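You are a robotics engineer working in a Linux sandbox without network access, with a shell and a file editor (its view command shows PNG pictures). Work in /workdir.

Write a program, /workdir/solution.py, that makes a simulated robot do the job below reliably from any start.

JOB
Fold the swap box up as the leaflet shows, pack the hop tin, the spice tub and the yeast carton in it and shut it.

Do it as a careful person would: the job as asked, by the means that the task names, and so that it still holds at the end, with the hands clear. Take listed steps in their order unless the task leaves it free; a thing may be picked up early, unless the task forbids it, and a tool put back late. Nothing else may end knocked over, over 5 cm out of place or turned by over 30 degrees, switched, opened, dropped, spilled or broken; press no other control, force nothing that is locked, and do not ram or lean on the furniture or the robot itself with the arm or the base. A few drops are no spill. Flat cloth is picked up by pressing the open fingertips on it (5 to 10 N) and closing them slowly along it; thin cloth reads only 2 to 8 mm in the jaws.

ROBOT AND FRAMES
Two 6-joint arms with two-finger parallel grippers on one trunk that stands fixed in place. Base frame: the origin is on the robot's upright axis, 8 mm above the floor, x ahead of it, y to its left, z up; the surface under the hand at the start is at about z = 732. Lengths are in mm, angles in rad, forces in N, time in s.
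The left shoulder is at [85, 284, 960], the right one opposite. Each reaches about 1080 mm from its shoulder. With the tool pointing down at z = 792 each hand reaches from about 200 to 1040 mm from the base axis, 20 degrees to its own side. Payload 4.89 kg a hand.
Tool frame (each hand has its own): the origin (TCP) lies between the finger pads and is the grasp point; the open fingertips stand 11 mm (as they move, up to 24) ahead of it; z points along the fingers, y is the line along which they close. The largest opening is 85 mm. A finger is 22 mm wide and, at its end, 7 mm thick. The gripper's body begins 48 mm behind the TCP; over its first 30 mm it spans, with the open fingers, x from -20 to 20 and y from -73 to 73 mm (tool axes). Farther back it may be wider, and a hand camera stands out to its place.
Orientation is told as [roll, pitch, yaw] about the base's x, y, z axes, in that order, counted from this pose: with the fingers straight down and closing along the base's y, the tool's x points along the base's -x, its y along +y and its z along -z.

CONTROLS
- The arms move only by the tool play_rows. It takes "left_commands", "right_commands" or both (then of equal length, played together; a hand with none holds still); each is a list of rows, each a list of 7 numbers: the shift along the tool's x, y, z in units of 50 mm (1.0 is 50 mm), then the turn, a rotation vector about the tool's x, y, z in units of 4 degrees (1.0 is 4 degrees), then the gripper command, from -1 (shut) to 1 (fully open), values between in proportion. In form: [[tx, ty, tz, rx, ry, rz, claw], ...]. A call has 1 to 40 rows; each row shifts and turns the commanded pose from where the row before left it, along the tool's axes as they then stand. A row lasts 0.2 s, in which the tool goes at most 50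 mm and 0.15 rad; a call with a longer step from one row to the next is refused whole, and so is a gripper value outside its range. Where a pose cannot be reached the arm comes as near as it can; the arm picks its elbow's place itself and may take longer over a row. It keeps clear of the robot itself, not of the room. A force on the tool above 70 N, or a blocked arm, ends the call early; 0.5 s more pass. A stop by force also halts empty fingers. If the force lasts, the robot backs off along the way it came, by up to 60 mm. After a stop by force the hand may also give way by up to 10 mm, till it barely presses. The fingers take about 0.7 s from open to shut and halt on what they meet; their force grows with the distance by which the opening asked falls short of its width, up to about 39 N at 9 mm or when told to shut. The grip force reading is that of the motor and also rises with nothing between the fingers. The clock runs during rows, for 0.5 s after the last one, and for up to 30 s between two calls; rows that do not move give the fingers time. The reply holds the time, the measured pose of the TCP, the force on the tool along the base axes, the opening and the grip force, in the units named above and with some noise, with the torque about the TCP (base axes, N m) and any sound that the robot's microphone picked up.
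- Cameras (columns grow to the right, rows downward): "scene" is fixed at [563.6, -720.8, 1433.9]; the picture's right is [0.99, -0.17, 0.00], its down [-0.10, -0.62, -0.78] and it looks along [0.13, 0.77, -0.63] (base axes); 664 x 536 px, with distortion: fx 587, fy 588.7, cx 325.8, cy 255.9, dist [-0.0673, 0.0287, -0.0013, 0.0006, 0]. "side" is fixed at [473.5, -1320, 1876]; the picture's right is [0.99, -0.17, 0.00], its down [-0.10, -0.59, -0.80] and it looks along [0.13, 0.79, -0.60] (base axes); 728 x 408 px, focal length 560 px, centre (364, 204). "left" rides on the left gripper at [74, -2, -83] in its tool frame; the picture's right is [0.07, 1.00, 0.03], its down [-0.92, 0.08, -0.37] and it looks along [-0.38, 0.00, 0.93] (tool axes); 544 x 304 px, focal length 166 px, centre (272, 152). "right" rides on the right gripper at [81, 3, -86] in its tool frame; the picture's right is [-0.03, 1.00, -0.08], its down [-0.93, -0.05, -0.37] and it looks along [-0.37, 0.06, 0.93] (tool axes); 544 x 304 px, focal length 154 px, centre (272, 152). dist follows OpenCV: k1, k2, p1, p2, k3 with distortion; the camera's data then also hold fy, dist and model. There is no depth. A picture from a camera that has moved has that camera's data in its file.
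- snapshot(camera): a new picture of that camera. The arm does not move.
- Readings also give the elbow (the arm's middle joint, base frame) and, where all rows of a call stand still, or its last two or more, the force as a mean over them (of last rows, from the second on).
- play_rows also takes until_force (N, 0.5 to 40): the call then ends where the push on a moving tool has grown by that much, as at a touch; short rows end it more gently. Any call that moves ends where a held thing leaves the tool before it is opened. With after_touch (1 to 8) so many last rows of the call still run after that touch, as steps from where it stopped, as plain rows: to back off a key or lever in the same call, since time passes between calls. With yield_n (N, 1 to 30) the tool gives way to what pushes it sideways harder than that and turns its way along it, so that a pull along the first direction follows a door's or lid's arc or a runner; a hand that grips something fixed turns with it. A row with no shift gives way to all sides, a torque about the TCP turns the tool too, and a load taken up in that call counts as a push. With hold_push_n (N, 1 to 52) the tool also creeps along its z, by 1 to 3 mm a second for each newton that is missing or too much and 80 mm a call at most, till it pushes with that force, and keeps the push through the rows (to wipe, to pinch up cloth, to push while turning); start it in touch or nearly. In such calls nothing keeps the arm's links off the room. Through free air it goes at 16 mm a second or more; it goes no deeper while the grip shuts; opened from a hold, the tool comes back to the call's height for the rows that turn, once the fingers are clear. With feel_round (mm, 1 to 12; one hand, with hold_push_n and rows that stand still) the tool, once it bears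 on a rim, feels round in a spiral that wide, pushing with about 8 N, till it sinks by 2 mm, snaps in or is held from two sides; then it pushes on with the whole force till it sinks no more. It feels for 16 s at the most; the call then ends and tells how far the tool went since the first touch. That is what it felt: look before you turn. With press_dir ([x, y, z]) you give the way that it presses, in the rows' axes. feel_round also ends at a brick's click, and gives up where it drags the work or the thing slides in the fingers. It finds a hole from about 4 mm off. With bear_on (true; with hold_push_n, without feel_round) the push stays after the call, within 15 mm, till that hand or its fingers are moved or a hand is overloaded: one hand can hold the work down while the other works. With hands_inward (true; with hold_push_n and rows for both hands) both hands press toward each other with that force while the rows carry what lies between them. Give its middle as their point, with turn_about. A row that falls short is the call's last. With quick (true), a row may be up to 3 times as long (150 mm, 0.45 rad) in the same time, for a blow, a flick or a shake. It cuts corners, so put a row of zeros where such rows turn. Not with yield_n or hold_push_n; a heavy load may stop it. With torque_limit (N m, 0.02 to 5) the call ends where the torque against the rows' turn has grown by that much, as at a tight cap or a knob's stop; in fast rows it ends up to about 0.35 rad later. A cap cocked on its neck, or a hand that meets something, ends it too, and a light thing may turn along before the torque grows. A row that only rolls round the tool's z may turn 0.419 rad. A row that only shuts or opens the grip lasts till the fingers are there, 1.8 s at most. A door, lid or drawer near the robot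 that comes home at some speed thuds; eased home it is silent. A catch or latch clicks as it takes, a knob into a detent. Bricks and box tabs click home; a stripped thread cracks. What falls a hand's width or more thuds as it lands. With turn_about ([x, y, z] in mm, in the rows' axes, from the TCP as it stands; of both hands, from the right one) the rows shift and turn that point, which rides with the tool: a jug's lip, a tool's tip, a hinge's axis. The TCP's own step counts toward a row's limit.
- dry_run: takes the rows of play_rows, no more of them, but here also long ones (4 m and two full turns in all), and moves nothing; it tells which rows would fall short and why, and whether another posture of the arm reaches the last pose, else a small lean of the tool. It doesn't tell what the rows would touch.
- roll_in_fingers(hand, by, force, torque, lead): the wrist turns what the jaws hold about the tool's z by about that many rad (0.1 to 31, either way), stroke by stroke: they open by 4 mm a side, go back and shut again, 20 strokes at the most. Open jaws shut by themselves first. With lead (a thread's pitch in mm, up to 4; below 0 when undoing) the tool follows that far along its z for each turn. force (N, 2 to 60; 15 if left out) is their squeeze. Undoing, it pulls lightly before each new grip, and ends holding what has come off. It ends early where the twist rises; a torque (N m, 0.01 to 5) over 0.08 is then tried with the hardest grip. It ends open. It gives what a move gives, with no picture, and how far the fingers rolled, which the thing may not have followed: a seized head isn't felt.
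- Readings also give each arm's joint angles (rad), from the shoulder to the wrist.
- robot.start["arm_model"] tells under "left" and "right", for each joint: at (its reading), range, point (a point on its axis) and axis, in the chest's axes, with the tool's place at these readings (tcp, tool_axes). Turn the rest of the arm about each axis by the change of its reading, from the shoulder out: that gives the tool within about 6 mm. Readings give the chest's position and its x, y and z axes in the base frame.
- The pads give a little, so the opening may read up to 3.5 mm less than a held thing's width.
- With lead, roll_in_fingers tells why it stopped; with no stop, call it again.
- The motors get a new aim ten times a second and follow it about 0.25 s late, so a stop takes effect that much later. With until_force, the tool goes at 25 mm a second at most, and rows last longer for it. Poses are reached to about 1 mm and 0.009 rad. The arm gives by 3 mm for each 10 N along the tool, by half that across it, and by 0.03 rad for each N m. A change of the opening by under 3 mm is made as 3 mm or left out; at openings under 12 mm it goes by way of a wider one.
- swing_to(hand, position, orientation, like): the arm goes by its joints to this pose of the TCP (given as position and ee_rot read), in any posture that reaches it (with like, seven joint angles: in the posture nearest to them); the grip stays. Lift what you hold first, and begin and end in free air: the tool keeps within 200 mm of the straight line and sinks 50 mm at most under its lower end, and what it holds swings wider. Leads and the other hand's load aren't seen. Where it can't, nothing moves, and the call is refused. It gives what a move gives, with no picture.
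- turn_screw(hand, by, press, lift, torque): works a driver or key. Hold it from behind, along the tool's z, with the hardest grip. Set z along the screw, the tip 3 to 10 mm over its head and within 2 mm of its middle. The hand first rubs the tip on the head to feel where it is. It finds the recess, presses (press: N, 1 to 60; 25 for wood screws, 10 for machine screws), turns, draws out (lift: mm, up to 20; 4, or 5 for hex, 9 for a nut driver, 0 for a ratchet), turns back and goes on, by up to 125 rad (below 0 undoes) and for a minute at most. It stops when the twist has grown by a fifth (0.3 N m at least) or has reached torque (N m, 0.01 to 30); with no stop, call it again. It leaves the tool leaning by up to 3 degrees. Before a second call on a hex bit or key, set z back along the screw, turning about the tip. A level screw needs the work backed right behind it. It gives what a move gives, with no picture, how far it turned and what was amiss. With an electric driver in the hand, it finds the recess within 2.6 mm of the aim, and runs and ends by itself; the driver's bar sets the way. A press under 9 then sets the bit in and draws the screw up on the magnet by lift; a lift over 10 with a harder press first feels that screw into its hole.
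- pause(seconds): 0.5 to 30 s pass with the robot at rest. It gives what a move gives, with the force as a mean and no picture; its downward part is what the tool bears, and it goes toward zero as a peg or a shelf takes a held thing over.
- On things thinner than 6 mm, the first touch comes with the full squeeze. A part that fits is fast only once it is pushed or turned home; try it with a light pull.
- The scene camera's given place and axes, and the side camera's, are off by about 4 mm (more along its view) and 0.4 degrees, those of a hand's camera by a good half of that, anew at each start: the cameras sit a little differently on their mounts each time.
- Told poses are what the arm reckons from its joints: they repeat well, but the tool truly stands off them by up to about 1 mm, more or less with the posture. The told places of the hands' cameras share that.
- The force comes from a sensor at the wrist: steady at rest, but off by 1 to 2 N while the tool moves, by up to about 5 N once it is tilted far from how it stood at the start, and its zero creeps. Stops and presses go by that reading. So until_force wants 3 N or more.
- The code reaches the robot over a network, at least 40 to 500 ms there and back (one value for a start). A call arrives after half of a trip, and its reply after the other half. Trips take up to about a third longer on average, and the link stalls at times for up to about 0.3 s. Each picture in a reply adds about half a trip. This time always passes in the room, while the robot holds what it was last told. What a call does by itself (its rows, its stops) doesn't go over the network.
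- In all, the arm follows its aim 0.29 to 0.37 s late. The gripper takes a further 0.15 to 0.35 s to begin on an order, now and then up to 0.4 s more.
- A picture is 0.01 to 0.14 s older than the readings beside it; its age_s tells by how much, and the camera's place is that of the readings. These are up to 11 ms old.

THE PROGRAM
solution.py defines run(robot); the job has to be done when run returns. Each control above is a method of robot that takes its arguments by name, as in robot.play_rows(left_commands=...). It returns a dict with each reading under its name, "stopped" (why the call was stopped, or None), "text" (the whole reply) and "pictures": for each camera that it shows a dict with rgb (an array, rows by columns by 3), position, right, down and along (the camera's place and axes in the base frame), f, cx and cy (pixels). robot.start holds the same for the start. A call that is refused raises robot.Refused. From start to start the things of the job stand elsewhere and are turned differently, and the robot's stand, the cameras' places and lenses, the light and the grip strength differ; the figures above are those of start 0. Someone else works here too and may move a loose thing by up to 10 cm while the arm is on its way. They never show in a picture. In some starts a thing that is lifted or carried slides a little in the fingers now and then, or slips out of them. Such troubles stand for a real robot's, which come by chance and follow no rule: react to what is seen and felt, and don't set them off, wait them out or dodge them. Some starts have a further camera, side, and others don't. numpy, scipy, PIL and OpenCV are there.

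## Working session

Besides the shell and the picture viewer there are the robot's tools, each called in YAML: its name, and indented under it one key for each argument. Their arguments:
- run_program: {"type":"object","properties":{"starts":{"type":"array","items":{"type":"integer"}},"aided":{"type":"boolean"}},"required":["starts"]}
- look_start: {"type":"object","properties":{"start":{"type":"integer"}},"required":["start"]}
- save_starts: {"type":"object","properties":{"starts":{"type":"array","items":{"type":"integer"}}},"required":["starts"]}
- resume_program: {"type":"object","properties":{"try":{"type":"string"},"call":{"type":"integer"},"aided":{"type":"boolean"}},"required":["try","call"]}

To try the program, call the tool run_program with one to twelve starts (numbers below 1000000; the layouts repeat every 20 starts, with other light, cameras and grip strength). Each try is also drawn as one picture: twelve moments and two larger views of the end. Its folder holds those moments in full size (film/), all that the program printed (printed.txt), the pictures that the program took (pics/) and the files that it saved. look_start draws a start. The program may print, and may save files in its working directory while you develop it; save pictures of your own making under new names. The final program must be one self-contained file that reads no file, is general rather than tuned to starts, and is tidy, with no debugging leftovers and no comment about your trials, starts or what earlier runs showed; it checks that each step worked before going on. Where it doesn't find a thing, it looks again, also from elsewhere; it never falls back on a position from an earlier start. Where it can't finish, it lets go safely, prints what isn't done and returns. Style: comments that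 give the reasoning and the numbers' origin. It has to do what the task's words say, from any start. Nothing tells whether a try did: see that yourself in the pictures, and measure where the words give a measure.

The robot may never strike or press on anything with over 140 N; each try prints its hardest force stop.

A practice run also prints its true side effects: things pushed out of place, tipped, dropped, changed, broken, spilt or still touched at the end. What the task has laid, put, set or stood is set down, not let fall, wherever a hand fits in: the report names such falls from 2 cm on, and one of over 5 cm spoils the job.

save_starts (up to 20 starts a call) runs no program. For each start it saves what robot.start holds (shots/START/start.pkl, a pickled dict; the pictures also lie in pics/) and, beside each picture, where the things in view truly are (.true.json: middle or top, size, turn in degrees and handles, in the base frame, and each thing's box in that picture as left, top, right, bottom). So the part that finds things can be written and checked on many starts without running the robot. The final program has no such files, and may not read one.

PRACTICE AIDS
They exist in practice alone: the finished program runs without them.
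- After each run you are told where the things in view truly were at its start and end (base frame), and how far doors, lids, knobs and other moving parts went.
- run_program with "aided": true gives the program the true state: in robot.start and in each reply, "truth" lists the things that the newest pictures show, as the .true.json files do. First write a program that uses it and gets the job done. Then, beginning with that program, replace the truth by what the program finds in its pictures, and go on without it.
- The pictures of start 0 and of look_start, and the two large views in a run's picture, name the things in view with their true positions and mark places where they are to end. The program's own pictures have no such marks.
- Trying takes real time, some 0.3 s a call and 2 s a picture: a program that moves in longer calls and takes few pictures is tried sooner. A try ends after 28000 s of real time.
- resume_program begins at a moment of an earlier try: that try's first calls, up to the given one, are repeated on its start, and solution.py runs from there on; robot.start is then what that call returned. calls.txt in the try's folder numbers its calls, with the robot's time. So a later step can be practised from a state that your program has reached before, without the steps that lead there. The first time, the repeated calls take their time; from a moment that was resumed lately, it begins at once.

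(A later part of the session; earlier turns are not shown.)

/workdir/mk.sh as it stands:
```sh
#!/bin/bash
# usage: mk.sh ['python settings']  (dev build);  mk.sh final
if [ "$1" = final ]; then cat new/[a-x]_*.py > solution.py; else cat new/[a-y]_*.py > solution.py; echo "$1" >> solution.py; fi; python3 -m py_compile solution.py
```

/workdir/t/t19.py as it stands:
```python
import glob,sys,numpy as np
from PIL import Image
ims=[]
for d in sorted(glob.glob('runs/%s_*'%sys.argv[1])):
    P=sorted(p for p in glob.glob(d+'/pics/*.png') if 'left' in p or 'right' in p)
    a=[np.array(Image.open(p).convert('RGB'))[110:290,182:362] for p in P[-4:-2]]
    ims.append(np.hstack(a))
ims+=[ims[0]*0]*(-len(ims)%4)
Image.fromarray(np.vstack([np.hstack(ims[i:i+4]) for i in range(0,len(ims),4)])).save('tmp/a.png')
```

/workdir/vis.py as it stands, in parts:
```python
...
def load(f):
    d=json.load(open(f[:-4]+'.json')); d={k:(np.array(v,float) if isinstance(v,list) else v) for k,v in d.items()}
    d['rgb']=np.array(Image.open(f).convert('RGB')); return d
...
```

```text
truly, parts that move: swap box right lid wing turns from 90 (shut) to 0 (open) degrees: 0 at the start, 0 to 161.4 on the way, 95.2 at the end; swap box right back ear turns from 90 (shut) to 0 (open) degrees: 0 at the start, -49.9 to 146.7 on the way, 89.5 at the end; swap box lid turns from 90 (shut) to 0 (open) degrees: 0 at the start, 0 to 94.7 on the way, 94.7 at the end; swap box lid flap turns from 90 (shut) to 0 (open) degrees: 0 at the start, 0 to 99.3 on the way, 85 at the end; swap box back wall turns from 90 (shut) to 0 (open) degrees: -0 at the start, -0.1 to 90.5 on the way, 87.8 at the end; swap box right side turns from 90 (shut) to 0 (open) degrees: -0 at the start, -0 to 152.3 on the way, 90.1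 at the end; swap box left lid wing turns from 90 (shut) to 0 (open) degrees: 0 at the start, 0 to 161.6 on the way, 95.5 at the end; swap box left back ear turns from 90 (shut) to 0 (open) degrees: 0 at the start, -34.3 to 145.7 on the way, 89.5 at the end
The box is folded, packed and shut.

start 215: the program ran to its end; ended at 715 s after 308 calls; force stops 0; side effects: none; picture: runs/055_start215/film.png
truly, at the start (base frame, mm): swap box middle [708.0, -20.0, 735.0], turned 154.0 degrees; hop tin middle [655.0, 341.0, 745.0], turned 135.0 degrees; swap box inside top [708.0, -22.0, 736.0], turned 154.0 degrees; spice tub middle [502.0, -425.0, 745.0], turned 45.0 degrees; yeast carton middle [801.0, 363.0, 743.0], turned 92.0 degrees; swap box left lid wing middle [707.0, -258.0, 735.0], turned to 0.0 degrees (shut 90.0, open 0.0); swap box lid middle [616.0, -210.0, 735.0], turned to 0.0 degrees (shut 90.0, open 0.0); swap box lid flap middle [573.0, -299.0, 735.0], turned to 0.0 degrees (shut 90.0, open 0.0); swap box left back ear middle [763.0, -166.0, 735.0], turned to 0.0 degrees (shut 90.0, open 0.0); swap box back wall middle [661.0, -117.0, 735.0], turned to -0.0 degrees (shut 90.0, open 0.0); swap box right lid wing middle [522.0, -168.0, 735.0], turned to 0.0 degrees (shut 90.0, open 0.0); swap box right front ear middle [654.0, 126.0, 735.0], turned to -0.0 degrees (shut 90.0, open 0.0); swap box right back ear middle [560.0, -67.0, 735.0], turned to 0.0 degrees (shut 90.0, open 0.0); swap box inner wall middle [782.0, 131.0, 735.0], turned to -0.0 degrees (shut 90.0, open 0.0); swap box left side middle [810.0, -70.0, 735.0], turned to -0.0 degrees (shut 90.0, open 0.0); swap box wall top middle [769.0, 104.0, 735.0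], turned to -0.0 degrees (shut 90.0, open 0.0)
truly, at the end (base frame, mm): swap box middle [677.0, 35.0, 735.0], turned 170.0 degrees; hop tin middle [717.0, 36.0, 748.0], turned 125.0 degrees; swap box inside top [677.0, 33.0, 736.0], turned 170.0 degrees; spice tub middle [639.0, 50.0, 748.0], turned 34.0 degrees; yeast carton middle [669.0, -11.0, 746.0], turned -10.0 degrees; swap box wall top middle [691.0, 112.0, 788.0], turned to 94.5 degrees (shut 90.0, open 0.0); swap box front wall middle [691.0, 115.0, 762.0], turned to 89.5 degrees (shut 90.0, open 0.0); swap box back wall middle [663.0, -47.0, 762.0], turned to 87.8 degrees (shut 90.0, open 0.0); swap box inner wall middle [690.0, 108.0, 761.0], turned to 84.7 degrees (shut 90.0, open 0.0); swap box lid flap middle [689.0, 104.0, 759.0], turned to 85.0 degrees (shut 90.0, open 0.0); swap box left front ear middle [747.0, 102.0, 762.0], turned to 89.6 degrees (shut 90.0, open 0.0); swap box right front ear middle [634.0, 122.0, 761.0], turned to 89.6 degrees (shut 90.0, open 0.0); swap box right back ear middle [607.0, -32.0, 761.0], turned to 89.5 degrees (shut 90.0, open 0.0); swap box left back ear middle [720.0, -53.0, 762.0], turned to 89.5 degrees (shut 90.0, open 0.0); swap box lid middle [676.0, 28.0, 785.0], turned to 94.7 degrees (shut 90.0, open 0.0); swap box right lid wing middle [597.0, 44.0, 764.0], turned to 94.6 degrees (shut 90.0, open 0.0)
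truly, parts that move: swap box left lid wing turns from 90 (shut) to 0 (open) degrees: 0 at the start, 0 to 160.7 on the way, 94.7 at the end; swap box lid turns from 90 (shut) to 0 (open) degrees: 0 at the start, 0 to 94.7 on the way, 94.7 at the end; swap box lid flap turns from 90 (shut) to 0 (open) degrees: 0 at the start, 0 to 95.9 on the way, 85 at the end; swap box left back ear turns from 90 (shut) to 0 (open) degrees: 0 at the start, -36.2 to 145.2 on the way, 89.5 at the end; swap box back wall turns from 90 (shut) to 0 (open) degrees: -0 at the start, -0.1 to 90.5 on the way, 87.8 at the end; swap box right lid wing turns from 90 (shut) to 0 (open) degrees: 0 at the start, 0 to 160.9 on the way, 94.6 at the end; swap box right front ear turns from 90 (shut) to 0 (open) degrees: -0 at the start, -56.1 to 148.2 on the way, 89.6 at the end; swap box right back ear turns from 90 (shut) to 0 (open) degrees: 0 at the start, -56.1 to 147.1 on the way, 89.5 at the end
The box is folded, packed and shut.

start 216: the program ran to its end; ended at 664 s after 298 calls; force stops 0; side effects: none; picture: runs/055_start216/film.png
truly, at the start (base frame, mm): swap box middle [537.0, 129.0, 744.0], turned -120.0 degrees; hop tin middle [398.0, 395.0, 753.0], turned 167.0 degrees; swap box inside top [539.0, 128.0, 745.0], turned -120.0 degrees; spice tub middle [598.0, 482.0, 753.0], turned 92.0 degrees; yeast carton middle [493.0, -191.0, 753.0], turned -32.0 degrees; swap box left front ear middle [502.0, 280.0, 744.0], turned to -0.0 degrees (shut 90.0, open 0.0); swap box right back ear middle [573.0, -23.0, 744.0], turned to 0.0 degrees (shut 90.0, open 0.0); swap box right lid wing middle [670.0, -69.0, 744.0], turned to 0.0 degrees (shut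 90.0, open 0.0); swap box left side middle [595.0, 226.0, 744.0], turned to -0.0 degrees (shut 90.0, open 0.0); swap box right side middle [480.0, 31.0, 744.0], turned to -0.0 degrees (shut 90.0, open 0.0); swap box back wall middle [631.0, 74.0, 744.0], turned to -0.0 degrees (shut 90.0, open 0.0); swap box inner wall middle [393.0, 214.0, 744.0], turned to -0.0 degrees (shut 90.0, open 0.0); swap box wall top middle [418.0, 199.0, 744.0], turned to -0.0 degrees (shut 90.0, open 0.0); swap box lid middle [719.0, 21.0, 744.0], turned to 0.0 degrees (shut 90.0, open 0.0); swap box front wall middle [444.0, 183.0, 744.0], turned to -0.0 degrees (shut 90.0, open 0.0); swap box right front ear middle [387.0, 86.0, 744.0], turned to -0.0 degrees (shut 90.0, open 0.0)
truly, at the end (base frame, mm): swap box middle [599.0, 180.0, 744.0], turned -169.0 degrees; hop tin middle [636.0, 197.0, 756.0], turned 178.0 degrees; spice tub middle [557.0, 183.0, 756.0], turned 103.0 degrees; swap box wall top middle [584.0, 257.0, 796.0], turned to 92.7 degrees (shut 90.0, open 0.0); swap box front wall middle [583.0, 260.0, 770.0], turned to 89.5 degrees (shut 90.0, open 0.0); swap box inner wall middle [584.0, 253.0, 770.0], turned to 86.5 degrees (shut 90.0, open 0.0); swap box back wall middle [615.0, 99.0, 770.0], turned to 87.8 degrees (shut 90.0, open 0.0); swap box lid flap middle [585.0, 249.0, 768.0], turned to 85.1 degrees (shut 90.0, open 0.0); swap box left front ear middle [640.0, 268.0, 770.0], turned to 89.6 degrees (shut 90.0, open 0.0); swap box left back ear middle [670.0, 114.0, 770.0], turned to 89.5 degrees (shut 90.0, open 0.0); swap box lid middle [600.0, 173.0, 793.0], turned to 94.7 degrees (shut 90.0, open 0.0); swap box right lid wing middle [521.0, 160.0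, 773.0], turned to 94.9 degrees (shut 90.0, open 0.0); swap box left lid wing middle [679.0, 191.0, 773.0], turned to 93.2 degrees (shut 90.0, open 0.0); swap box left side middle [684.0, 197.0, 770.0], turned to 90.0 degrees (shut 90.0, open 0.0); swap box right side middle [514.0, 163.0, 770.0], turned to 90.0 degrees (shut 90.0, open 0.0); leaflet middle [955.0, 11.0, 875.0], turned -78.0 degrees
truly, parts that move: swap box left front ear turns from 90 (shut) to 0 (open) degrees: -0 at the start, -44 to 146.3 on the way, 89.6 at the end; swap box right back ear turns from 90 (shut) to 0 (open) degrees: 0 at the start, -57.5 to 146.6 on the way, 89.5 at the end; swap box right lid wing turns from 90 (shut) to 0 (open) degrees: 0 at the start, 0 to 161.5 on the way, 94.9 at the end; swap box left side turns from 90 (shut) to 0 (open) degrees: -0 at the start, -0 to 150.8 on the way, 90 at the end; swap box right side turns from 90 (shut) to 0 (open) degrees: -0 at the start, -0 to 154.5 on the way, 90 at the end; swap box back wall turns from 90 (shut) to 0 (open) degrees: -0 at the start, -0.1 to 90.5 on the way, 87.8 at the end; swap box inner wall turns from 90 (shut) to 0 (open) degrees: -0 at the start, -1.4 to 111.6 on the way, 86.5 at the end; swap box wall top turns from 90 (shut) to 0 (open) degrees: -0 at the start, -0 to 98.1 on the way, 92.7 at the end
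The box is folded, packed and shut.

start 217: the program ran to its end; ended at 679 s after 303 calls; force stops 1, the hardest at 75 N; side effects: none; picture: runs/055_start217/film.png
truly, at the start (base frame, mm): swap box middle [470.0, 146.0, 743.0], turned -164.0 degrees; hop tin middle [484.0, -231.0, 753.0], turned -18.0 degrees; swap box inside top [471.0, 145.0, 744.0], turned -164.0 degrees; spice tub middle [440.0, 473.0, 753.0], turned 88.0 degrees; yeast carton middle [324.0, 394.0, 751.0], turned -31.0 degrees; swap box lid middle [527.0, -57.0, 743.0], turned to 0.0 degrees (shut 90.0, open 0.0); swap box inner wall middle [425.0, 308.0, 743.0], turned to -0.0 degrees (shut 90.0, open 0.0); swap box left lid wing middle [627.0, -33.0, 743.0], turned to 0.0 degrees (shut 90.0, open 0.0); swap box back wall middle [500.0, 42.0, 743.0], turned to -0.0 degrees (shut 90.0, open 0.0); swap box wall top middle [433.0, 279.0, 743.0], turned to -0.0 degrees (shut 90.0, open 0.0); swap box lid flap middle [554.0, -152.0, 743.0], turned to 0.0 degrees (shut 90.0, open 0.0); swap box left back ear middle [608.0, 73.0, 743.0], turned to 0.0 degrees (shut 90.0, open 0.0); swap box left front ear middle [550.0, 280.0, 743.0], turned to -0.0 degrees (shut 90.0, open 0.0); swap box right lid wing middle [430.0, -88.0, 743.0], turned to 0.0 degrees (shut 90.0, open 0.0); swap box front wall middle [441.0, 250.0, 743.0], turned to -0.0 degrees (shut 90.0, open 0.0); swap box right back ear middle [391.0, 12.0, 743.0], turned to 0.0 degrees (shut 90.0, open 0.0)
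truly, at the end (base frame, mm): swap box middle [557.0, 199.0, 743.0], turned -178.0 degrees; hop tin middle [594.0, 210.0, 756.0], turned -16.0 degrees; swap box inside top [557.0, 197.0, 744.0], turned -178.0 degrees; spice tub middle [515.0, 207.0, 756.0], turned 89.0 degrees; yeast carton middle [560.0, 153.0, 754.0], turned 2.0 degrees; swap box wall top middle [555.0, 277.0, 796.0], turned to 94.3 degrees (shut 90.0, open 0.0); swap box back wall middle [560.0, 116.0, 769.0], turned to 87.8 degrees (shut 90.0, open 0.0); swap box front wall middle [555.0, 281.0, 769.0], turned to 89.5 degrees (shut 90.0, open 0.0); swap box inner wall middle [555.0, 273.0, 769.0], turned to 84.9 degrees (shut 90.0, open 0.0); swap box lid flap middle [555.0, 269.0, 767.0], turned to 85.0 degrees (shut 90.0, open 0.0); swap box right back ear middle [502.0, 119.0, 769.0], turned to 89.5 degrees (shut 90.0, open 0.0); swap box left front ear middle [612.0, 279.0, 769.0], turned to 89.6 degrees (shut 90.0, open 0.0); swap box right front ear middle [498.0, 276.0, 769.0], turned to 89.6 degrees (shut 90.0, open 0.0); swap box left back ear middle [617.0, 122.0, 769.0], turned to 89.5 degrees (shut 90.0, open 0.0); swap box lid middle [557.0, 192.0, 792.0], turned to 94.7 degrees (shut 90.0, open 0.0); swap box right lid wing middle [477.0, 192.0, 772.0], turned to 95.3 degrees (shut 90.0, open 0.0)
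truly, parts that move: swap box lid turns from 90 (shut) to 0 (open) degrees: 0 at the start, 0 to 94.7 on the way, 94.7 at the end; swap box inner wall turns from 90 (shut) to 0 (open) degrees: -0 at the start, -1.1 to 111.3 on the way, 84.9 at the end; swap box left lid wing turns from 90 (shut) to 0 (open) degrees: 0 at the start, 0 to 160.1 on the way, 94.4 at the end; swap box back wall turns from 90 (shut) to 0 (open) degrees: -0 at the start, -0.1 to 90.5 on the way, 87.8 at the end; swap box wall top turns from 90 (shut) to 0 (open) degrees: -0 at the start, -0 to 97.8 on the way, 94.3 at the end; swap box lid flap turns from 90 (shut) to 0 (open) degrees: 0 at the start, 0 to 99.5 on the way, 85 at the end; swap box left back ear turns from 90 (shut) to 0 (open) degrees: 0 at the start, -38.7 to 146 on the way, 89.5 at the end; swap box left front ear turns from 90 (shut) to 0 (open) degrees: -0 at the start, -38.7 to 145.9 on the way, 89.6 at the end
make room round the blank: stopped in row 17 (left hand): the force on the tool passed its limit at 75 N (the readings are from after the stop); the commanded pose is now the measured one
The box is folded, packed and shut.

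start 218: the program ran to its end; ended at 651 s after 272 calls; force stops 0; side effects: none; picture: runs/055_start218/film.png
truly, at the start (base frame, mm): swap box middle [572.0, 1.0, 739.0], turned -28.0 degrees; hop tin middle [764.0, 314.0, 748.0], turned -52.0 degrees; swap box inside top [573.0, 2.0, 740.0], turned -28.0 degrees; spice tub middle [608.0, 481.0, 748.0], turned 0.0 degrees; yeast carton middle [399.0, -281.0, 747.0], turned -127.0 degrees; swap box right front ear middle [622.0, -147.0, 739.0], turned to -0.0 degrees (shut 90.0, open 0.0); swap box right side middle [672.0, -52.0, 739.0], turned to -0.0 degrees (shut 90.0, open 0.0); swap box wall top middle [508.0, -122.0, 739.0], turned to -0.0 degrees (shut 90.0, open 0.0); swap box front wall middle [522.0, -95.0, 739.0], turned to -0.0 degrees (shut 90.0, open 0.0); swap box inner wall middle [494.0, -148.0, 739.0], turned to -0.0 degrees (shut 90.0, open 0.0); swap box lid flap middle [717.0, 274.0, 739.0], turned to 0.0 degrees (shut 90.0, open 0.0); swap box left lid wing middle [582.0, 238.0, 739.0], turned to 0.0 degrees (shut 90.0, open 0.0); leaflet middle [860.0, -30.0, 870.0], turned -104.0 degrees; swap box lid middle [671.0, 187.0, 739.0], turned to 0.0 degrees (shut 90.0, open 0.0); swap box left back ear middle [523.0, 148.0, 739.0], turned to 0.0 degrees (shut 90.0, open 0.0); swap box right back ear middle [723.0, 43.0, 739.0], turned to 0.0 degrees (shut 90.0, open 0.0)
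truly, at the end (base frame, mm): swap box middle [545.0, 15.0, 739.0], turned -11.0 degrees; hop tin middle [581.0, 0.0, 751.0], turned -63.0 degrees; swap box inside top [545.0, 16.0, 740.0], turned -11.0 degrees; spice tub middle [504.0, 14.0, 751.0], turned -10.0 degrees; swap box wall top middle [530.0, -62.0, 792.0], turned to 94.0 degrees (shut 90.0, open 0.0); swap box front wall middle [529.0, -66.0, 765.0], turned to 89.5 degrees (shut 90.0, open 0.0); swap box back wall middle [561.0, 96.0, 765.0], turned to 87.8 degrees (shut 90.0, open 0.0); swap box inner wall middle [531.0, -59.0, 765.0], turned to 85.3 degrees (shut 90.0, open 0.0); swap box lid flap middle [532.0, -54.0, 763.0], turned to 85.0 degrees (shut 90.0, open 0.0); swap box right front ear middle [586.0, -73.0, 765.0], turned to 89.6 degrees (shut 90.0, open 0.0); swap box left front ear middle [474.0, -51.0, 765.0], turned to 89.6 degrees (shut 90.0, open 0.0); swap box left back ear middle [504.0, 103.0, 765.0], turned to 89.5 degrees (shut 90.0, open 0.0); swap box right back ear middle [616.0, 81.0, 765.0], turned to 89.5 degrees (shut 90.0, open 0.0); swap box lid middle [546.0, 22.0, 788.0], turned to 94.7 degrees (shut 90.0, open 0.0); swap box left lid wing middle [467.0, 34.0, 768.0], turned to 95.5 degrees (shut 90.0, open 0.0); swap box right lid wing middle [625.0, 4.0, 768.0], turned to 93.8 degrees (shut 90.0, open 0.0)
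truly, parts that move: swap box right front ear turns from 90 (shut) to 0 (open) degrees: -0 at the start, -44.8 to 143.3 on the way, 89.6 at the end; swap box right side turns from 90 (shut) to 0 (open) degrees: -0 at the start, -0 to 151 on the way, 89.8 at the end; swap box wall top turns from 90 (shut) to 0 (open) degrees: -0 at the start, -0 to 97.7 on the way, 94 at the end; swap box front wall turns from 90 (shut) to 0 (open) degrees: -0 at the start, -0 to 90.7 on the way, 89.5 at the end; swap box inner wall turns from 90 (shut) to 0 (open) degrees: -0 at the start, -0 to 111.5 on the way, 85.3 at the end; swap box lid flap turns from 90 (shut) to 0 (open) degrees: 0 at the start, 0 to 98.6 on the way, 85 at the end; swap box left lid wing turns from 90 (shut) to 0 (open) degrees: 0 at the start, 0 to 162.6 on the way, 95.5 at the end; swap box lid turns from 90 (shut) to 0 (open) degrees: 0 at the start, 0 to 94.7 on the way, 94.7 at the end
The box is folded, packed and shut.

start 219: the program ran to its end; ended at 807 s after 342 calls; force stops 0; side effects: hb swap box flap is still touched; hb swap box hangs over the edge; picture: runs/055_start219/film.png
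truly, at the start (base frame, mm): swap box middle [654.0, -30.0, 751.0], turned 177.0 degrees; hop tin middle [478.0, 47.0, 762.0], turned 48.0 degrees; swap box inside top [654.0, -32.0, 753.0], turned 177.0 degrees; spice tub middle [676.0, 255.0, 761.0], turned 149.0 degrees; yeast carton middle [559.0, -450.0, 760.0], turned -34.0 degrees; swap box lid flap middle [639.0, -339.0, 751.0], turned to 0.0 degrees (shut 90.0, open 0.0); swap box right lid wing middle [541.0, -239.0, 751.0], turned to 0.0 degrees (shut 90.0, open 0.0); swap box inner wall middle [663.0, 137.0, 751.0], turned to -0.0 degrees (shut 90.0, open 0.0); swap box lid middle [644.0, -241.0, 751.0], turned to 0.0 degrees (shut 90.0, open 0.0); swap box wall top middle [661.0, 108.0, 751.0], turned to -0.0 degrees (shut 90.0, open 0.0); swap box front wall middle [660.0, 78.0, 751.0], turned to -0.0 degrees (shut 90.0, open 0.0); swap box right front ear middle [547.0, 83.0, 751.0], turned to -0.0 degrees (shut 90.0, open 0.0); swap box right back ear middle [536.0, -132.0, 751.0], turned to 0.0 degrees (shut 90.0, open 0.0); swap box left lid wing middle [746.0, -249.0, 751.0], turned to 0.0 degrees (shut 90.0, open 0.0); swap box back wall middle [649.0, -138.0, 751.0], turned to -0.0 degrees (shut 90.0, open 0.0); swap box left front ear middle [772.0, 72.0, 751.0], turned to -0.0 degrees (shut 90.0, open 0.0)
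truly, at the end (base frame, mm): swap box middle [430.0, -586.0, 752.0], turned -78.0 degrees; hop tin middle [379.0, -552.0, 766.0], turned 164.0 degrees; swap box inside top [432.0, -586.0, 754.0], turned -78.0 degrees; spice tub middle [390.0, -625.0, 765.0], turned -122.0 degrees; yeast carton middle [470.0, -578.0, 764.0], turned 112.0 degrees; swap box lid flap middle [497.0, -574.0, 968.0], turned to -12.6 degrees (shut 90.0, open 0.0); swap box lid middle [516.0, -569.0, 872.0], turned to 44.3 degrees (shut 90.0, open 0.0); swap box right lid wing middle [513.0, -652.0, 870.0], turned to 95.0 degrees (shut 90.0, open 0.0); swap box left lid wing middle [479.0, -494.0, 871.0], turned to 93.5 degrees (shut 90.0, open 0.0); swap box right back ear middle [519.0, -626.0, 778.0], turned to 87.8 degrees (shut 90.0, open 0.0); swap box back wall middle [523.0, -567.0, 775.0], turned to 60.5 degrees (shut 90.0, open 0.0); swap box left back ear middle [495.0, -514.0, 779.0], turned to 88.0 degrees (shut 90.0, open 0.0); swap box right side middle [448.0, -671.0, 778.0], turned to 89.9 degrees (shut 90.0, open 0.0); swap box wall top middle [353.0, -603.0, 805.0], turned to 94.3 degrees (shut 90.0, open 0.0); swap box left side middle [412.0, -502.0, 780.0], turned to 90.2 degrees (shut 90.0, open 0.0); swap box inner wall middle [357.0, -602.0, 779.0], turned to 84.9 degrees (shut 90.0, open 0.0)
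truly, parts that move: swap box lid flap turns from 90 (shut) to 0 (open) degrees: 0 at the start, -12.6 to 99.6 on the way, -12.6 at the end; swap box right lid wing turns from 90 (shut) to 0 (open) degrees: 0 at the start, 0 to 161 on the way, 95 at the end; swap box inner wall turns from 90 (shut) to 0 (open) degrees: -0 at the start, -0 to 110.7 on the way, 84.9 at the end; swap box lid turns from 90 (shut) to 0 (open) degrees: 0 at the start, 0 to 63 on the way, 44.3 at the end; swap box wall top turns from 90 (shut) to 0 (open) degrees: -0 at the start, -0 to 97.7 on the way, 94.3 at the end; swap box front wall turns from 90 (shut) to 0 (open) degrees: -0 at the start, -0 to 90.6 on the way, 89.5 at the end; swap box right front ear turns from 90 (shut) to 0 (open) degrees: -0 at the start, -54.6 to 147.8 on the way, 89.6 at the end; swap box right back ear turns from 90 (shut) to 0 (open) degrees: 0 at the start, -54.6 to 146.5 on the way, 87.8 at the end
shut the lid: the flap was not felt
shut the lid: the box is not where and as it should be
shut the lid: the box is not where and as it should be
shut the lid: the box is not where and as it should be
Not done: shut the lid
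```

```bash
cd /workdir && python3 t/t19.py 055
```

```text
(no output)
```

```bash
cd /workdir && cp solution.py solution_055.py.txt
```

```text
(no output)
```

View /workdir/runs/055_start219/film.png

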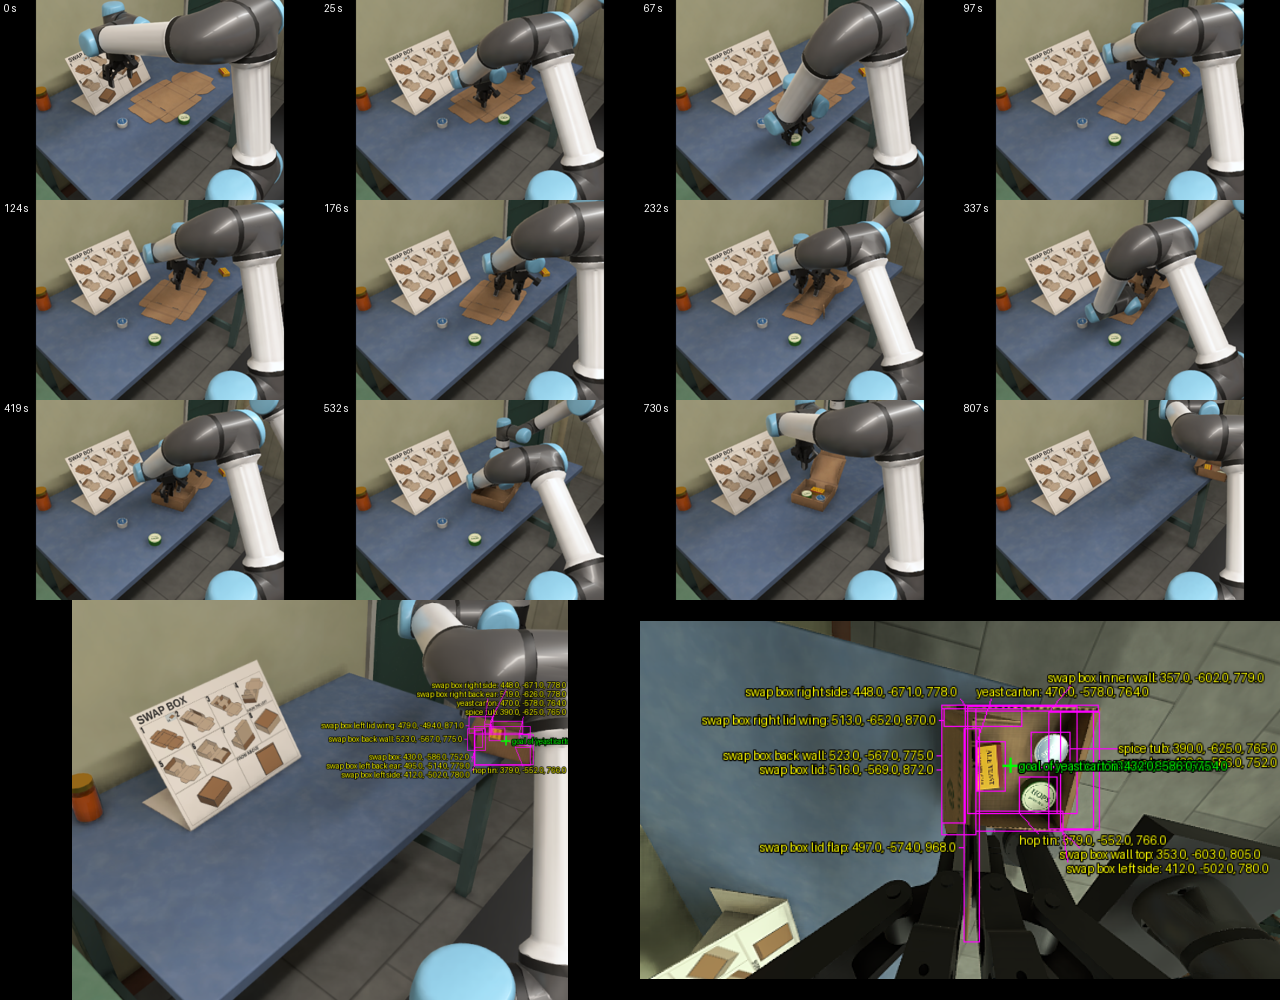

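```bash
cd /workdir && grep -hE "shut/lid F .* -(79|80|81)\.[0-9] +5[789]" runs/04[6-9]_*/log.txt runs/050_*/log.txt | sed 's/.*F \[[^]]*\] \[//; s/\].*//' | awk '{print $2}' | sort -n | tr '\n' ' '; echo; cat > t/t22.py <<'E'
import glob,sys,json,numpy as np,cv2
from PIL import Image
d='runs/055_start227'
P=sorted(p for p in glob.glob(d+'/pics/*.png') if 'left' in p or 'right' in p)
P=[p for p in P if int(p.split('/')[-1][:3])>=290][:-6]
ims=[]
for p in P:
    j=json.load(open(p[:-3]+'json')); im=np.array(Image.open(p).convert('RGB'))[60:300,152:392].copy(); im=cv2.resize(im,(170,170))
    cv2.putText(im,p.split('/')[-1][:5]+' %d %d %d'%tuple(j['position']),(2,12),0,.4,(255,255,0),1); ims.append(im)
ims+=[ims[0]*0]*(-len(ims)%7)
Image.fromarray(np.vstack([np.hstack(ims[i:i+7]) for i in range(0,len(ims),7)])).save('tmp/b.png')
E
python3 t/t22.py; head -30 runs/055_start217/calls.txt | tr '\n' ';'; ls runs/055_start217/film | head -4
```

```text
-3.5 -3.5 -3.4 -3.3 -3.2 -3.1 -3.1 -3. -3. -3. -2.9 -2.9 -2.9 -2.9 -2.8 -2.5 -2.5 -2.4 -2. -0.5 -0.3 -0.1 0.1 
1 1.9 s play_rows;2 4.5 s play_rows;3 4.6 s snapshot;4 4.7 s snapshot;5 7.3 s play_rows;6 7.4 s snapshot;7 7.5 s snapshot;8 13.9 s play_rows;9 15.0 s play_rows;10 18.7 s play_rows;11 19.8 s play_rows;12 19.9 s snapshot;13 20.0 s snapshot;14 22.3 s play_rows;15 24.1 s play_rows;16 25.9 s play_rows;17 27.0 s play_rows;18 28.3 s play_rows;19 35.4 s play_rows;20 37.4 s play_rows;21 39.2 s play_rows;22 40.4 s play_rows;23 44.3 s play_rows;24 46.4 s play_rows;25 48.1 s play_rows;26 49.2 s play_rows;27 50.6 s play_rows;28 51.7 s play_rows;29 51.9 s snapshot;30 52.0 s snapshot;00_0s.png
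01_26s.png
02_62s.png
03_93s.png
```

View /workdir/tmp/b.png

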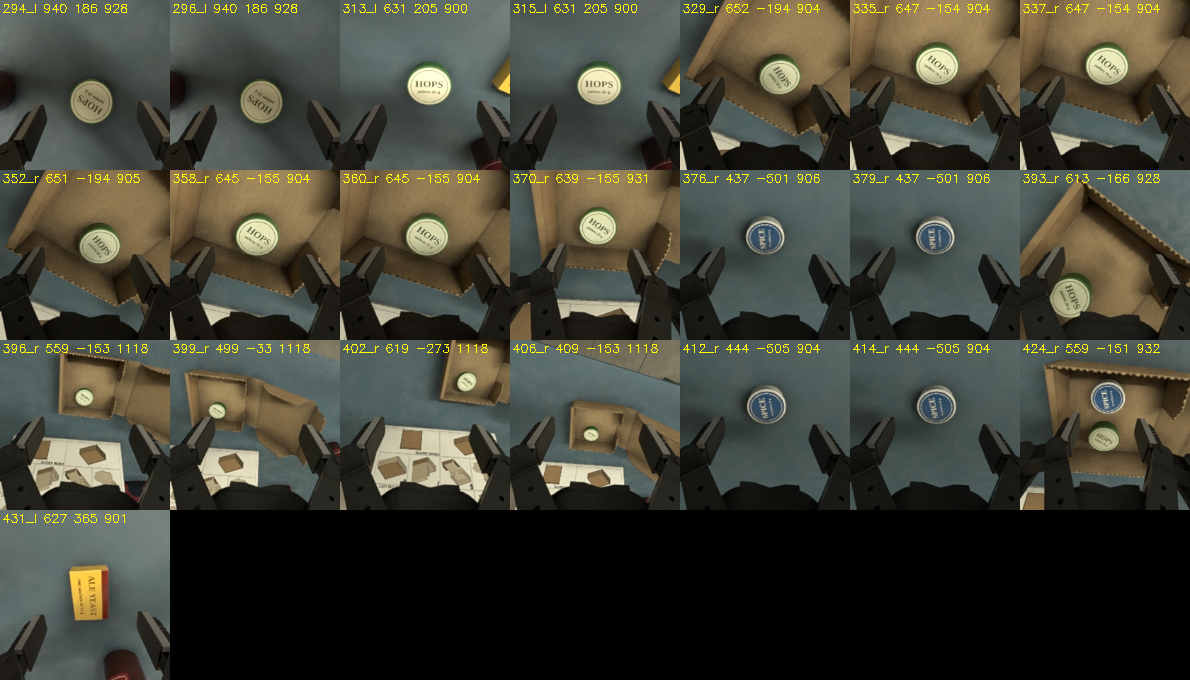

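```bash
cd /workdir && grep -l "SETBACK.*left the tool" runs/04[5-9]_*/log.txt runs/050*/log.txt; for d in $(grep -l "SETBACK.*left the tool" runs/04[5-9]_*/log.txt runs/050*/log.txt); do tail -1 $(dirname $d)/calls.txt; done; sed -n 31,60p runs/055_start217/calls.txt | awk '{printf "%s:%s:%s ", $1,$2,substr($4,1,2)}'; python3 - <<'E'
from PIL import Image
import numpy as np,glob
P=sorted(glob.glob('/workdir/runs/055_start217/film/*.png'))[:3]
Image.fromarray(np.hstack([np.array(Image.open(p).convert('RGB').resize((440,340))) for p in P])).save('/workdir/tmp/b.png')
E
```

```text
runs/049_start78/log.txt
307 675.5 s snapshot
31:54.1:pl 32:55.2:pl 33:56.5:pl 34:57.6:pl 35:57.7:sn 36:57.8:sn 37:60.1:pl 38:62.1:pl 39:64.0:pl 40:65.1:pl 41:66.4:pl 42:73.5:pl 43:75.4:pl 44:77.3:pl 45:78.4:pl 46:80.9:pl 47:82.8:pl 48:84.0:pl 49:85.9:pl 50:87.0:pl 51:87.0:sn 52:87.2:sn 53:89.3:pl 54:90.4:pl 55:91.7:pl 56:92.8:pl 57:92.9:sn 58:93.0:sn 59:95.4:pl 60:97.3:pl 
```

View /workdir/tmp/b.png

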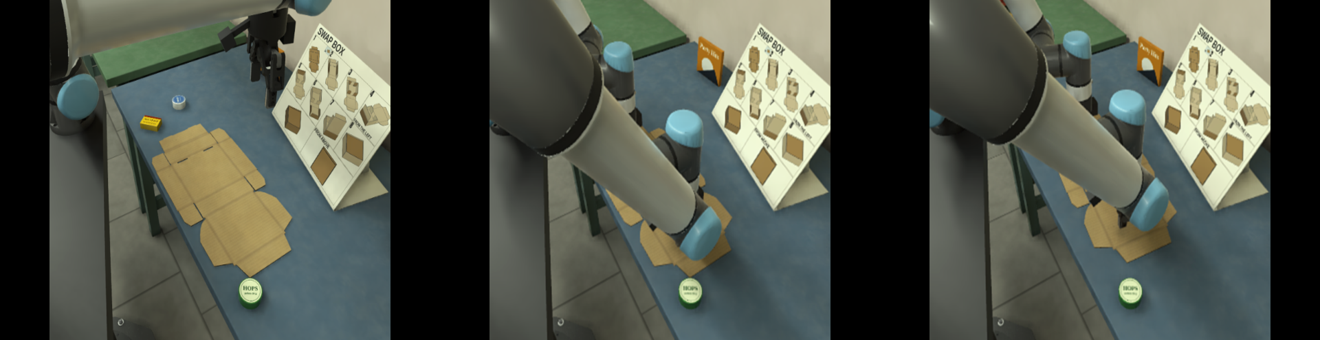

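```bash
cd /workdir && ./mk.sh '
LAST=2
_both=Job.both
def both2(self,paths):
    if where().endswith("slide_blank/both2"):
        n=len(paths["left"])
        for i in range(0,n,3): _both(self,{h:p[i:i+3] for h,p in paths.items()})
    else: _both(self,paths)
Job.both=both2
_r=run
def run(robot):
    if robot.start["time_s"]<100: _r(robot)
'
```

```text
(no output)
```

run_program:
  starts: [217]
  aided: true

```text
start 217: the program ran to its end; ended at 189 s after 120 calls; force stops 3, the hardest at 70 N; side effects: none; picture: runs/056_start217/film.png
truly, at the start (base frame, mm): swap box middle [470.0, 146.0, 743.0], turned -164.0 degrees; hop tin middle [484.0, -231.0, 753.0], turned -18.0 degrees; swap box inside top [471.0, 145.0, 744.0], turned -164.0 degrees; spice tub middle [440.0, 473.0, 753.0], turned 88.0 degrees; yeast carton middle [324.0, 394.0, 751.0], turned -31.0 degrees; swap box lid middle [527.0, -57.0, 743.0], turned to 0.0 degrees (shut 90.0, open 0.0); swap box inner wall middle [425.0, 308.0, 743.0], turned to -0.0 degrees (shut 90.0, open 0.0); swap box left lid wing middle [627.0, -33.0, 743.0], turned to 0.0 degrees (shut 90.0, open 0.0); swap box back wall middle [500.0, 42.0, 743.0], turned to -0.0 degrees (shut 90.0, open 0.0); swap box wall top middle [433.0, 279.0, 743.0], turned to -0.0 degrees (shut 90.0, open 0.0); swap box lid flap middle [554.0, -152.0, 743.0], turned to 0.0 degrees (shut 90.0, open 0.0); swap box left back ear middle [608.0, 73.0, 743.0], turned to 0.0 degrees (shut 90.0, open 0.0); swap box left front ear middle [550.0, 280.0, 743.0], turned to -0.0 degrees (shut 90.0, open 0.0); swap box right lid wing middle [430.0, -88.0, 743.0], turned to 0.0 degrees (shut 90.0, open 0.0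); swap box front wall middle [441.0, 250.0, 743.0], turned to -0.0 degrees (shut 90.0, open 0.0); swap box right back ear middle [391.0, 12.0, 743.0], turned to 0.0 degrees (shut 90.0, open 0.0)
truly, at the end (base frame, mm): swap box middle [556.0, 200.0, 743.0], turned -179.0 degrees; hop tin middle [484.0, -231.0, 753.0], turned -18.0 degrees; swap box inside top [556.0, 198.0, 744.0], turned -179.0 degrees; spice tub middle [440.0, 473.0, 753.0], turned 88.0 degrees; yeast carton middle [324.0, 394.0, 751.0], turned -31.0 degrees; swap box front wall middle [554.0, 308.0, 743.0], turned to 0.0 degrees (shut 90.0, open 0.0); swap box wall top middle [553.0, 338.0, 743.0], turned to -0.0 degrees (shut 90.0, open 0.0); swap box lid middle [561.0, -12.0, 743.0], turned to 0.0 degrees (shut 90.0, open 0.0); swap box lid flap middle [564.0, -110.0, 743.0], turned to 0.0 degrees (shut 90.0, open 0.0); swap box inner wall middle [552.0, 367.0, 743.0], turned to -0.0 degrees (shut 90.0, open 0.0); swap box right lid wing middle [459.0, -17.0, 743.0], turned to 0.1 degrees (shut 90.0, open 0.0); swap box left lid wing middle [664.0, -12.0, 743.0], turned to 0.1 degrees (shut 90.0, open 0.0); swap box left front ear middle [667.0, 310.0, 743.0], turned to 0.0 degrees (shut 90.0, open 0.0); swap box right front ear middle [441.0, 305.0, 743.0], turned to 0.0 degrees (shut 90.0, open 0.0); swap box back wall middle [559.0, 91.0, 743.0], turned to -0.0 degrees (shut 90.0, open 0.0); swap box left side middle [669.0, 202.0, 743.0], turned to 0.0 degrees (shut 90.0, open 0.0)
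truly, parts that move: swap box lid turns from 90 (shut) to 0 (open) degrees: 0 at the start, 0 to 0 on the way, 0 at the end; swap box inner wall turns from 90 (shut) to 0 (open) degrees: -0 at the start, -0 to -0 on the way, -0 at the end; swap box left lid wing turns from 90 (shut) to 0 (open) degrees: 0 at the start, 0 to 0.1 on the way, 0.1 at the end; swap box back wall turns from 90 (shut) to 0 (open) degrees: -0 at the start, -0 to -0 on the way, -0 at the end; swap box wall top turns from 90 (shut) to 0 (open) degrees: -0 at the start, -0 to -0 on the way, -0 at the end; swap box lid flap turns from 90 (shut) to 0 (open) degrees: 0 at the start, 0 to 0 on the way, 0 at the end; swap box left back ear turns from 90 (shut) to 0 (open) degrees: 0 at the start, 0 to 0 on the way, 0 at the end; swap box left front ear turns from 90 (shut) to 0 (open) degrees: -0 at the start, -0 to -0 on the way, 0 at the end
```

resume_program:
  try: "049_start78"
  call: 306
  aided: true

```text
start 78: the program ran to its end; ended at 675 s after 0 calls; force stops 0; side effects: none; picture: runs/057_start78/film.png
truly, at the start (base frame, mm): swap box middle [572.0, 1.0, 739.0], turned -28.0 degrees; hop tin middle [764.0, 314.0, 748.0], turned -52.0 degrees; swap box inside top [573.0, 2.0, 740.0], turned -28.0 degrees; spice tub middle [608.0, 481.0, 748.0], turned 0.0 degrees; yeast carton middle [399.0, -281.0, 747.0], turned -127.0 degrees; swap box left lid wing middle [582.0, 238.0, 739.0], turned to 0.0 degrees (shut 90.0, open 0.0); swap box front wall middle [522.0, -95.0, 739.0], turned to -0.0 degrees (shut 90.0, open 0.0); swap box wall top middle [508.0, -122.0, 739.0], turned to -0.0 degrees (shut 90.0, open 0.0); swap box inner wall middle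 [494.0, -148.0, 739.0], turned to -0.0 degrees (shut 90.0, open 0.0); swap box right front ear middle [622.0, -147.0, 739.0], turned to -0.0 degrees (shut 90.0, open 0.0); swap box right side middle [672.0, -52.0, 739.0], turned to -0.0 degrees (shut 90.0, open 0.0); swap box lid flap middle [717.0, 274.0, 739.0], turned to 0.0 degrees (shut 90.0, open 0.0); swap box left front ear middle [422.0, -42.0, 739.0], turned to -0.0 degrees (shut 90.0, open 0.0); swap box left back ear middle [523.0, 148.0, 739.0], turned to 0.0 degrees (shut 90.0, open 0.0); swap box lid middle [671.0, 187.0, 739.0], turned to 0.0 degrees (shut 90.0, open 0.0); swap box left side middle [472.0, 53.0, 739.0], turned to -0.0 degrees (shut 90.0, open 0.0)
truly, at the end (base frame, mm): swap box middle [545.0, 9.0, 739.0], turned -13.0 degrees; hop tin middle [583.0, -9.0, 751.0], turned -69.0 degrees; swap box inside top [545.0, 10.0, 740.0], turned -13.0 degrees; spice tub middle [505.0, 7.0, 751.0], turned -24.0 degrees; yeast carton middle [556.0, 54.0, 750.0], turned 167.0 degrees; swap box wall top middle [527.0, -68.0, 792.0], turned to 94.0 degrees (shut 90.0, open 0.0); swap box front wall middle [526.0, -71.0, 765.0], turned to 89.5 degrees (shut 90.0, open 0.0); swap box back wall middle [563.0, 89.0, 765.0], turned to 87.8 degrees (shut 90.0, open 0.0); swap box inner wall middle [528.0, -64.0, 765.0], turned to 85.3 degrees (shut 90.0, open 0.0); swap box lid flap middle [529.0, -60.0, 763.0], turned to 85.0 degrees (shut 90.0, open 0.0); swap box right front ear middle [583.0, -81.0, 765.0], turned to 89.6 degrees (shut 90.0, open 0.0); swap box right back ear middle [618.0, 72.0, 765.0], turned to 89.5 degrees (shut 90.0, open 0.0); swap box left front ear middle [471.0, -55.0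, 765.0], turned to 89.6 degrees (shut 90.0, open 0.0); swap box left back ear middle [506.0, 98.0, 765.0], turned to 89.5 degrees (shut 90.0, open 0.0); swap box lid middle [546.0, 16.0, 788.0], turned to 94.7 degrees (shut 90.0, open 0.0); swap box right lid wing middle [624.0, -5.0, 768.0], turned to 94.2 degrees (shut 90.0, open 0.0)
truly, parts that move: swap box left lid wing turns from 90 (shut) to 0 (open) degrees: 0 at the start, 0 to 160.9 on the way, 94.9 at the end; swap box front wall turns from 90 (shut) to 0 (open) degrees: -0 at the start, -0 to 90.8 on the way, 89.5 at the end; swap box wall top turns from 90 (shut) to 0 (open) degrees: -0 at the start, -0 to 97.5 on the way, 94 at the end; swap box inner wall turns from 90 (shut) to 0 (open) degrees: -0 at the start, -0 to 111 on the way, 85.3 at the end; swap box right front ear turns from 90 (shut) to 0 (open) degrees: -0 at the start, -42.2 to 144.3 on the way, 89.6 at the end; swap box right side turns from 90 (shut) to 0 (open) degrees: -0 at the start, -0 to 150.3 on the way, 89.7 at the end; swap box lid flap turns from 90 (shut) to 0 (open) degrees: 0 at the start, 0 to 97.7 on the way, 85 at the end; swap box left front ear turns from 90 (shut) to 0 (open) degrees: -0 at the start, -57.8 to 148.3 on the way, 89.6 at the end
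```

```bash
cd /workdir && grep -E "touch_blank|slide_blank/both2|>>" runs/056*/log.txt | sed 's/make_room.//; s/.both2//; s/  */ /g' | cut -c1-170 | head -26
```

```text
#14 24s touch_blank F [ 40.4 -58.9 18.2] [ 0.4 -0.1 -0.2] K [ 40.2 249.7 18. ] [0.1 0.2 0.3] BOX [0.8 0.2 2.7 0.5]
#15 26s touch_blank F [ 39.6 -59.4 3.3] [-0.5 0.1 1. ] BOX [0.8 0.2 2.7 0.5]
#16 28s touch_blank K [ 40.2 249.6 3.7] [-0.7 -0.1 0.6] BOX [0.8 0.2 2.7 0.5]
#17 29s touch_blank F [ 39.7 -59.5 3. ] [ 2.3 -2.2 16.3] K [ 40.2 249.6 3.3] [ 2.9 1. 14.9] BOX [0.8 0.2 2.7 0.5]
#19 38s slide_blank/touch_blank F [ 40. -59.7 17.8] [ 0.7 -0.4 0. ] K [ 40.6 249.5 17.8] [-0.1 -0.2 -0.4]
#20 40s slide_blank/touch_blank F [ 40. -59.9 1.5] [-0.7 0.5 0.6]
#21 42s slide_blank/touch_blank K [ 40.5 249.5 2. ] [-0.3 0.4 1.5]
#22 43s slide_blank/touch_blank F [ 40. -59.9 1.2] [ 1.9 -1.6 16.4] K [ 40.5 249.5 1.6] [ 3.1 1.2 15.7]
 >> stopped in row 3 (left hand): the force on the tool passed its limit at 70 N (the readings are from after the stop); the commanded pose is now the mea
#23 44s slide_blank F [ 31.8 -61.9 1.6] [ 0.1 -0.1 2.5] K [ 37.7 248.2 2.1] [ 0.6 -1.1 2.5] BOX [-4.5 -0.4 1.1 -0.5]
#31 54s touch_blank F [ 39.6 -59.8 17.7] [-0.4 0.2 0. ] K [ 40.1 250.6 17.5] [-0.3 0.2 0.4]
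#32 56s touch_blank F [ 39.7 -59.9 1.5] [-0.4 1.1 1.1]
#33 58s touch_blank K [ 39.9 250.5 1.8] [ 0.3 -0.4 1.2]
#34 59s touch_blank F [ 39.7 -59.8 1.2] [ 2.8 -1.6 16. ] K [ 40. 250.5 1.6] [ 3.6 0.7 15. ]
#36 67s slide_blank/touch_blank F [ 39.9 -60. 18. ] [-1.1 -0.2 0.1] K [ 40. 249.4 18.1] [ 0.4 -0. -0.2]
#37 69s slide_blank/touch_blank F [ 39.7 -60. 1.7] [0.1 0.9 0.8]
#38 71s slide_blank/touch_blank K [ 40. 249.4 2.2] [-0.2 0.1 1.2]
#39 72s slide_blank/touch_blank F [ 39.7 -60. 1.4] [ 3.3 -1.4 16.3] K [ 40. 249.4 1.9] [ 2.8 0.6 15.2]
#40 74s slide_blank F [ 27.4 -64.1 1.4] [ 6.9 2.2 13. ] K [ 36.8 246.6 1.5] [ 4.5 4.7 17.4] BOX [-6.5 -1.7 1.1 -1. ]
 >> stopped in row 3 (left hand): the force on the tool passed its limit at 70 N (the readings are from after the stop); the commanded pose is now the mea
#41 75s slide_blank F [ 15.2 -68.3 1.4] [ 0.8 -0.2 3.4] K [ 32.6 241.8 2.1] [-0.4 -0.2 0.7] BOX [-13.6 -4.9 1.1 -1. ]
#55 90s touch_blank F [ 41.5 -60. 17. ] [ 0.2 -0.1 0.5] K [ 39.8 251. 18. ] [-0.2 -0.1 0.1]
#56 92s touch_blank F [ 39.7 -59.8 1.6] [-0.1 0.5 -0.4]
#57 94s touch_blank K [ 39.7 251.1 2. ] [-0.4 -0.3 0.5]
#58 95s touch_blank F [ 39.7 -59.8 1.2] [ 2.5 -1.3 15.4] K [ 39.7 251.1 1.7] [ 3.3 1.2 14.4]
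#60 104s slide_blank/touch_blank F [ 40.1 -60.3 18.3] [ 0.2 0.3 -0.6] K [ 40.5 249.5 17.7] [ 0.4 -0.2 0. ]
```

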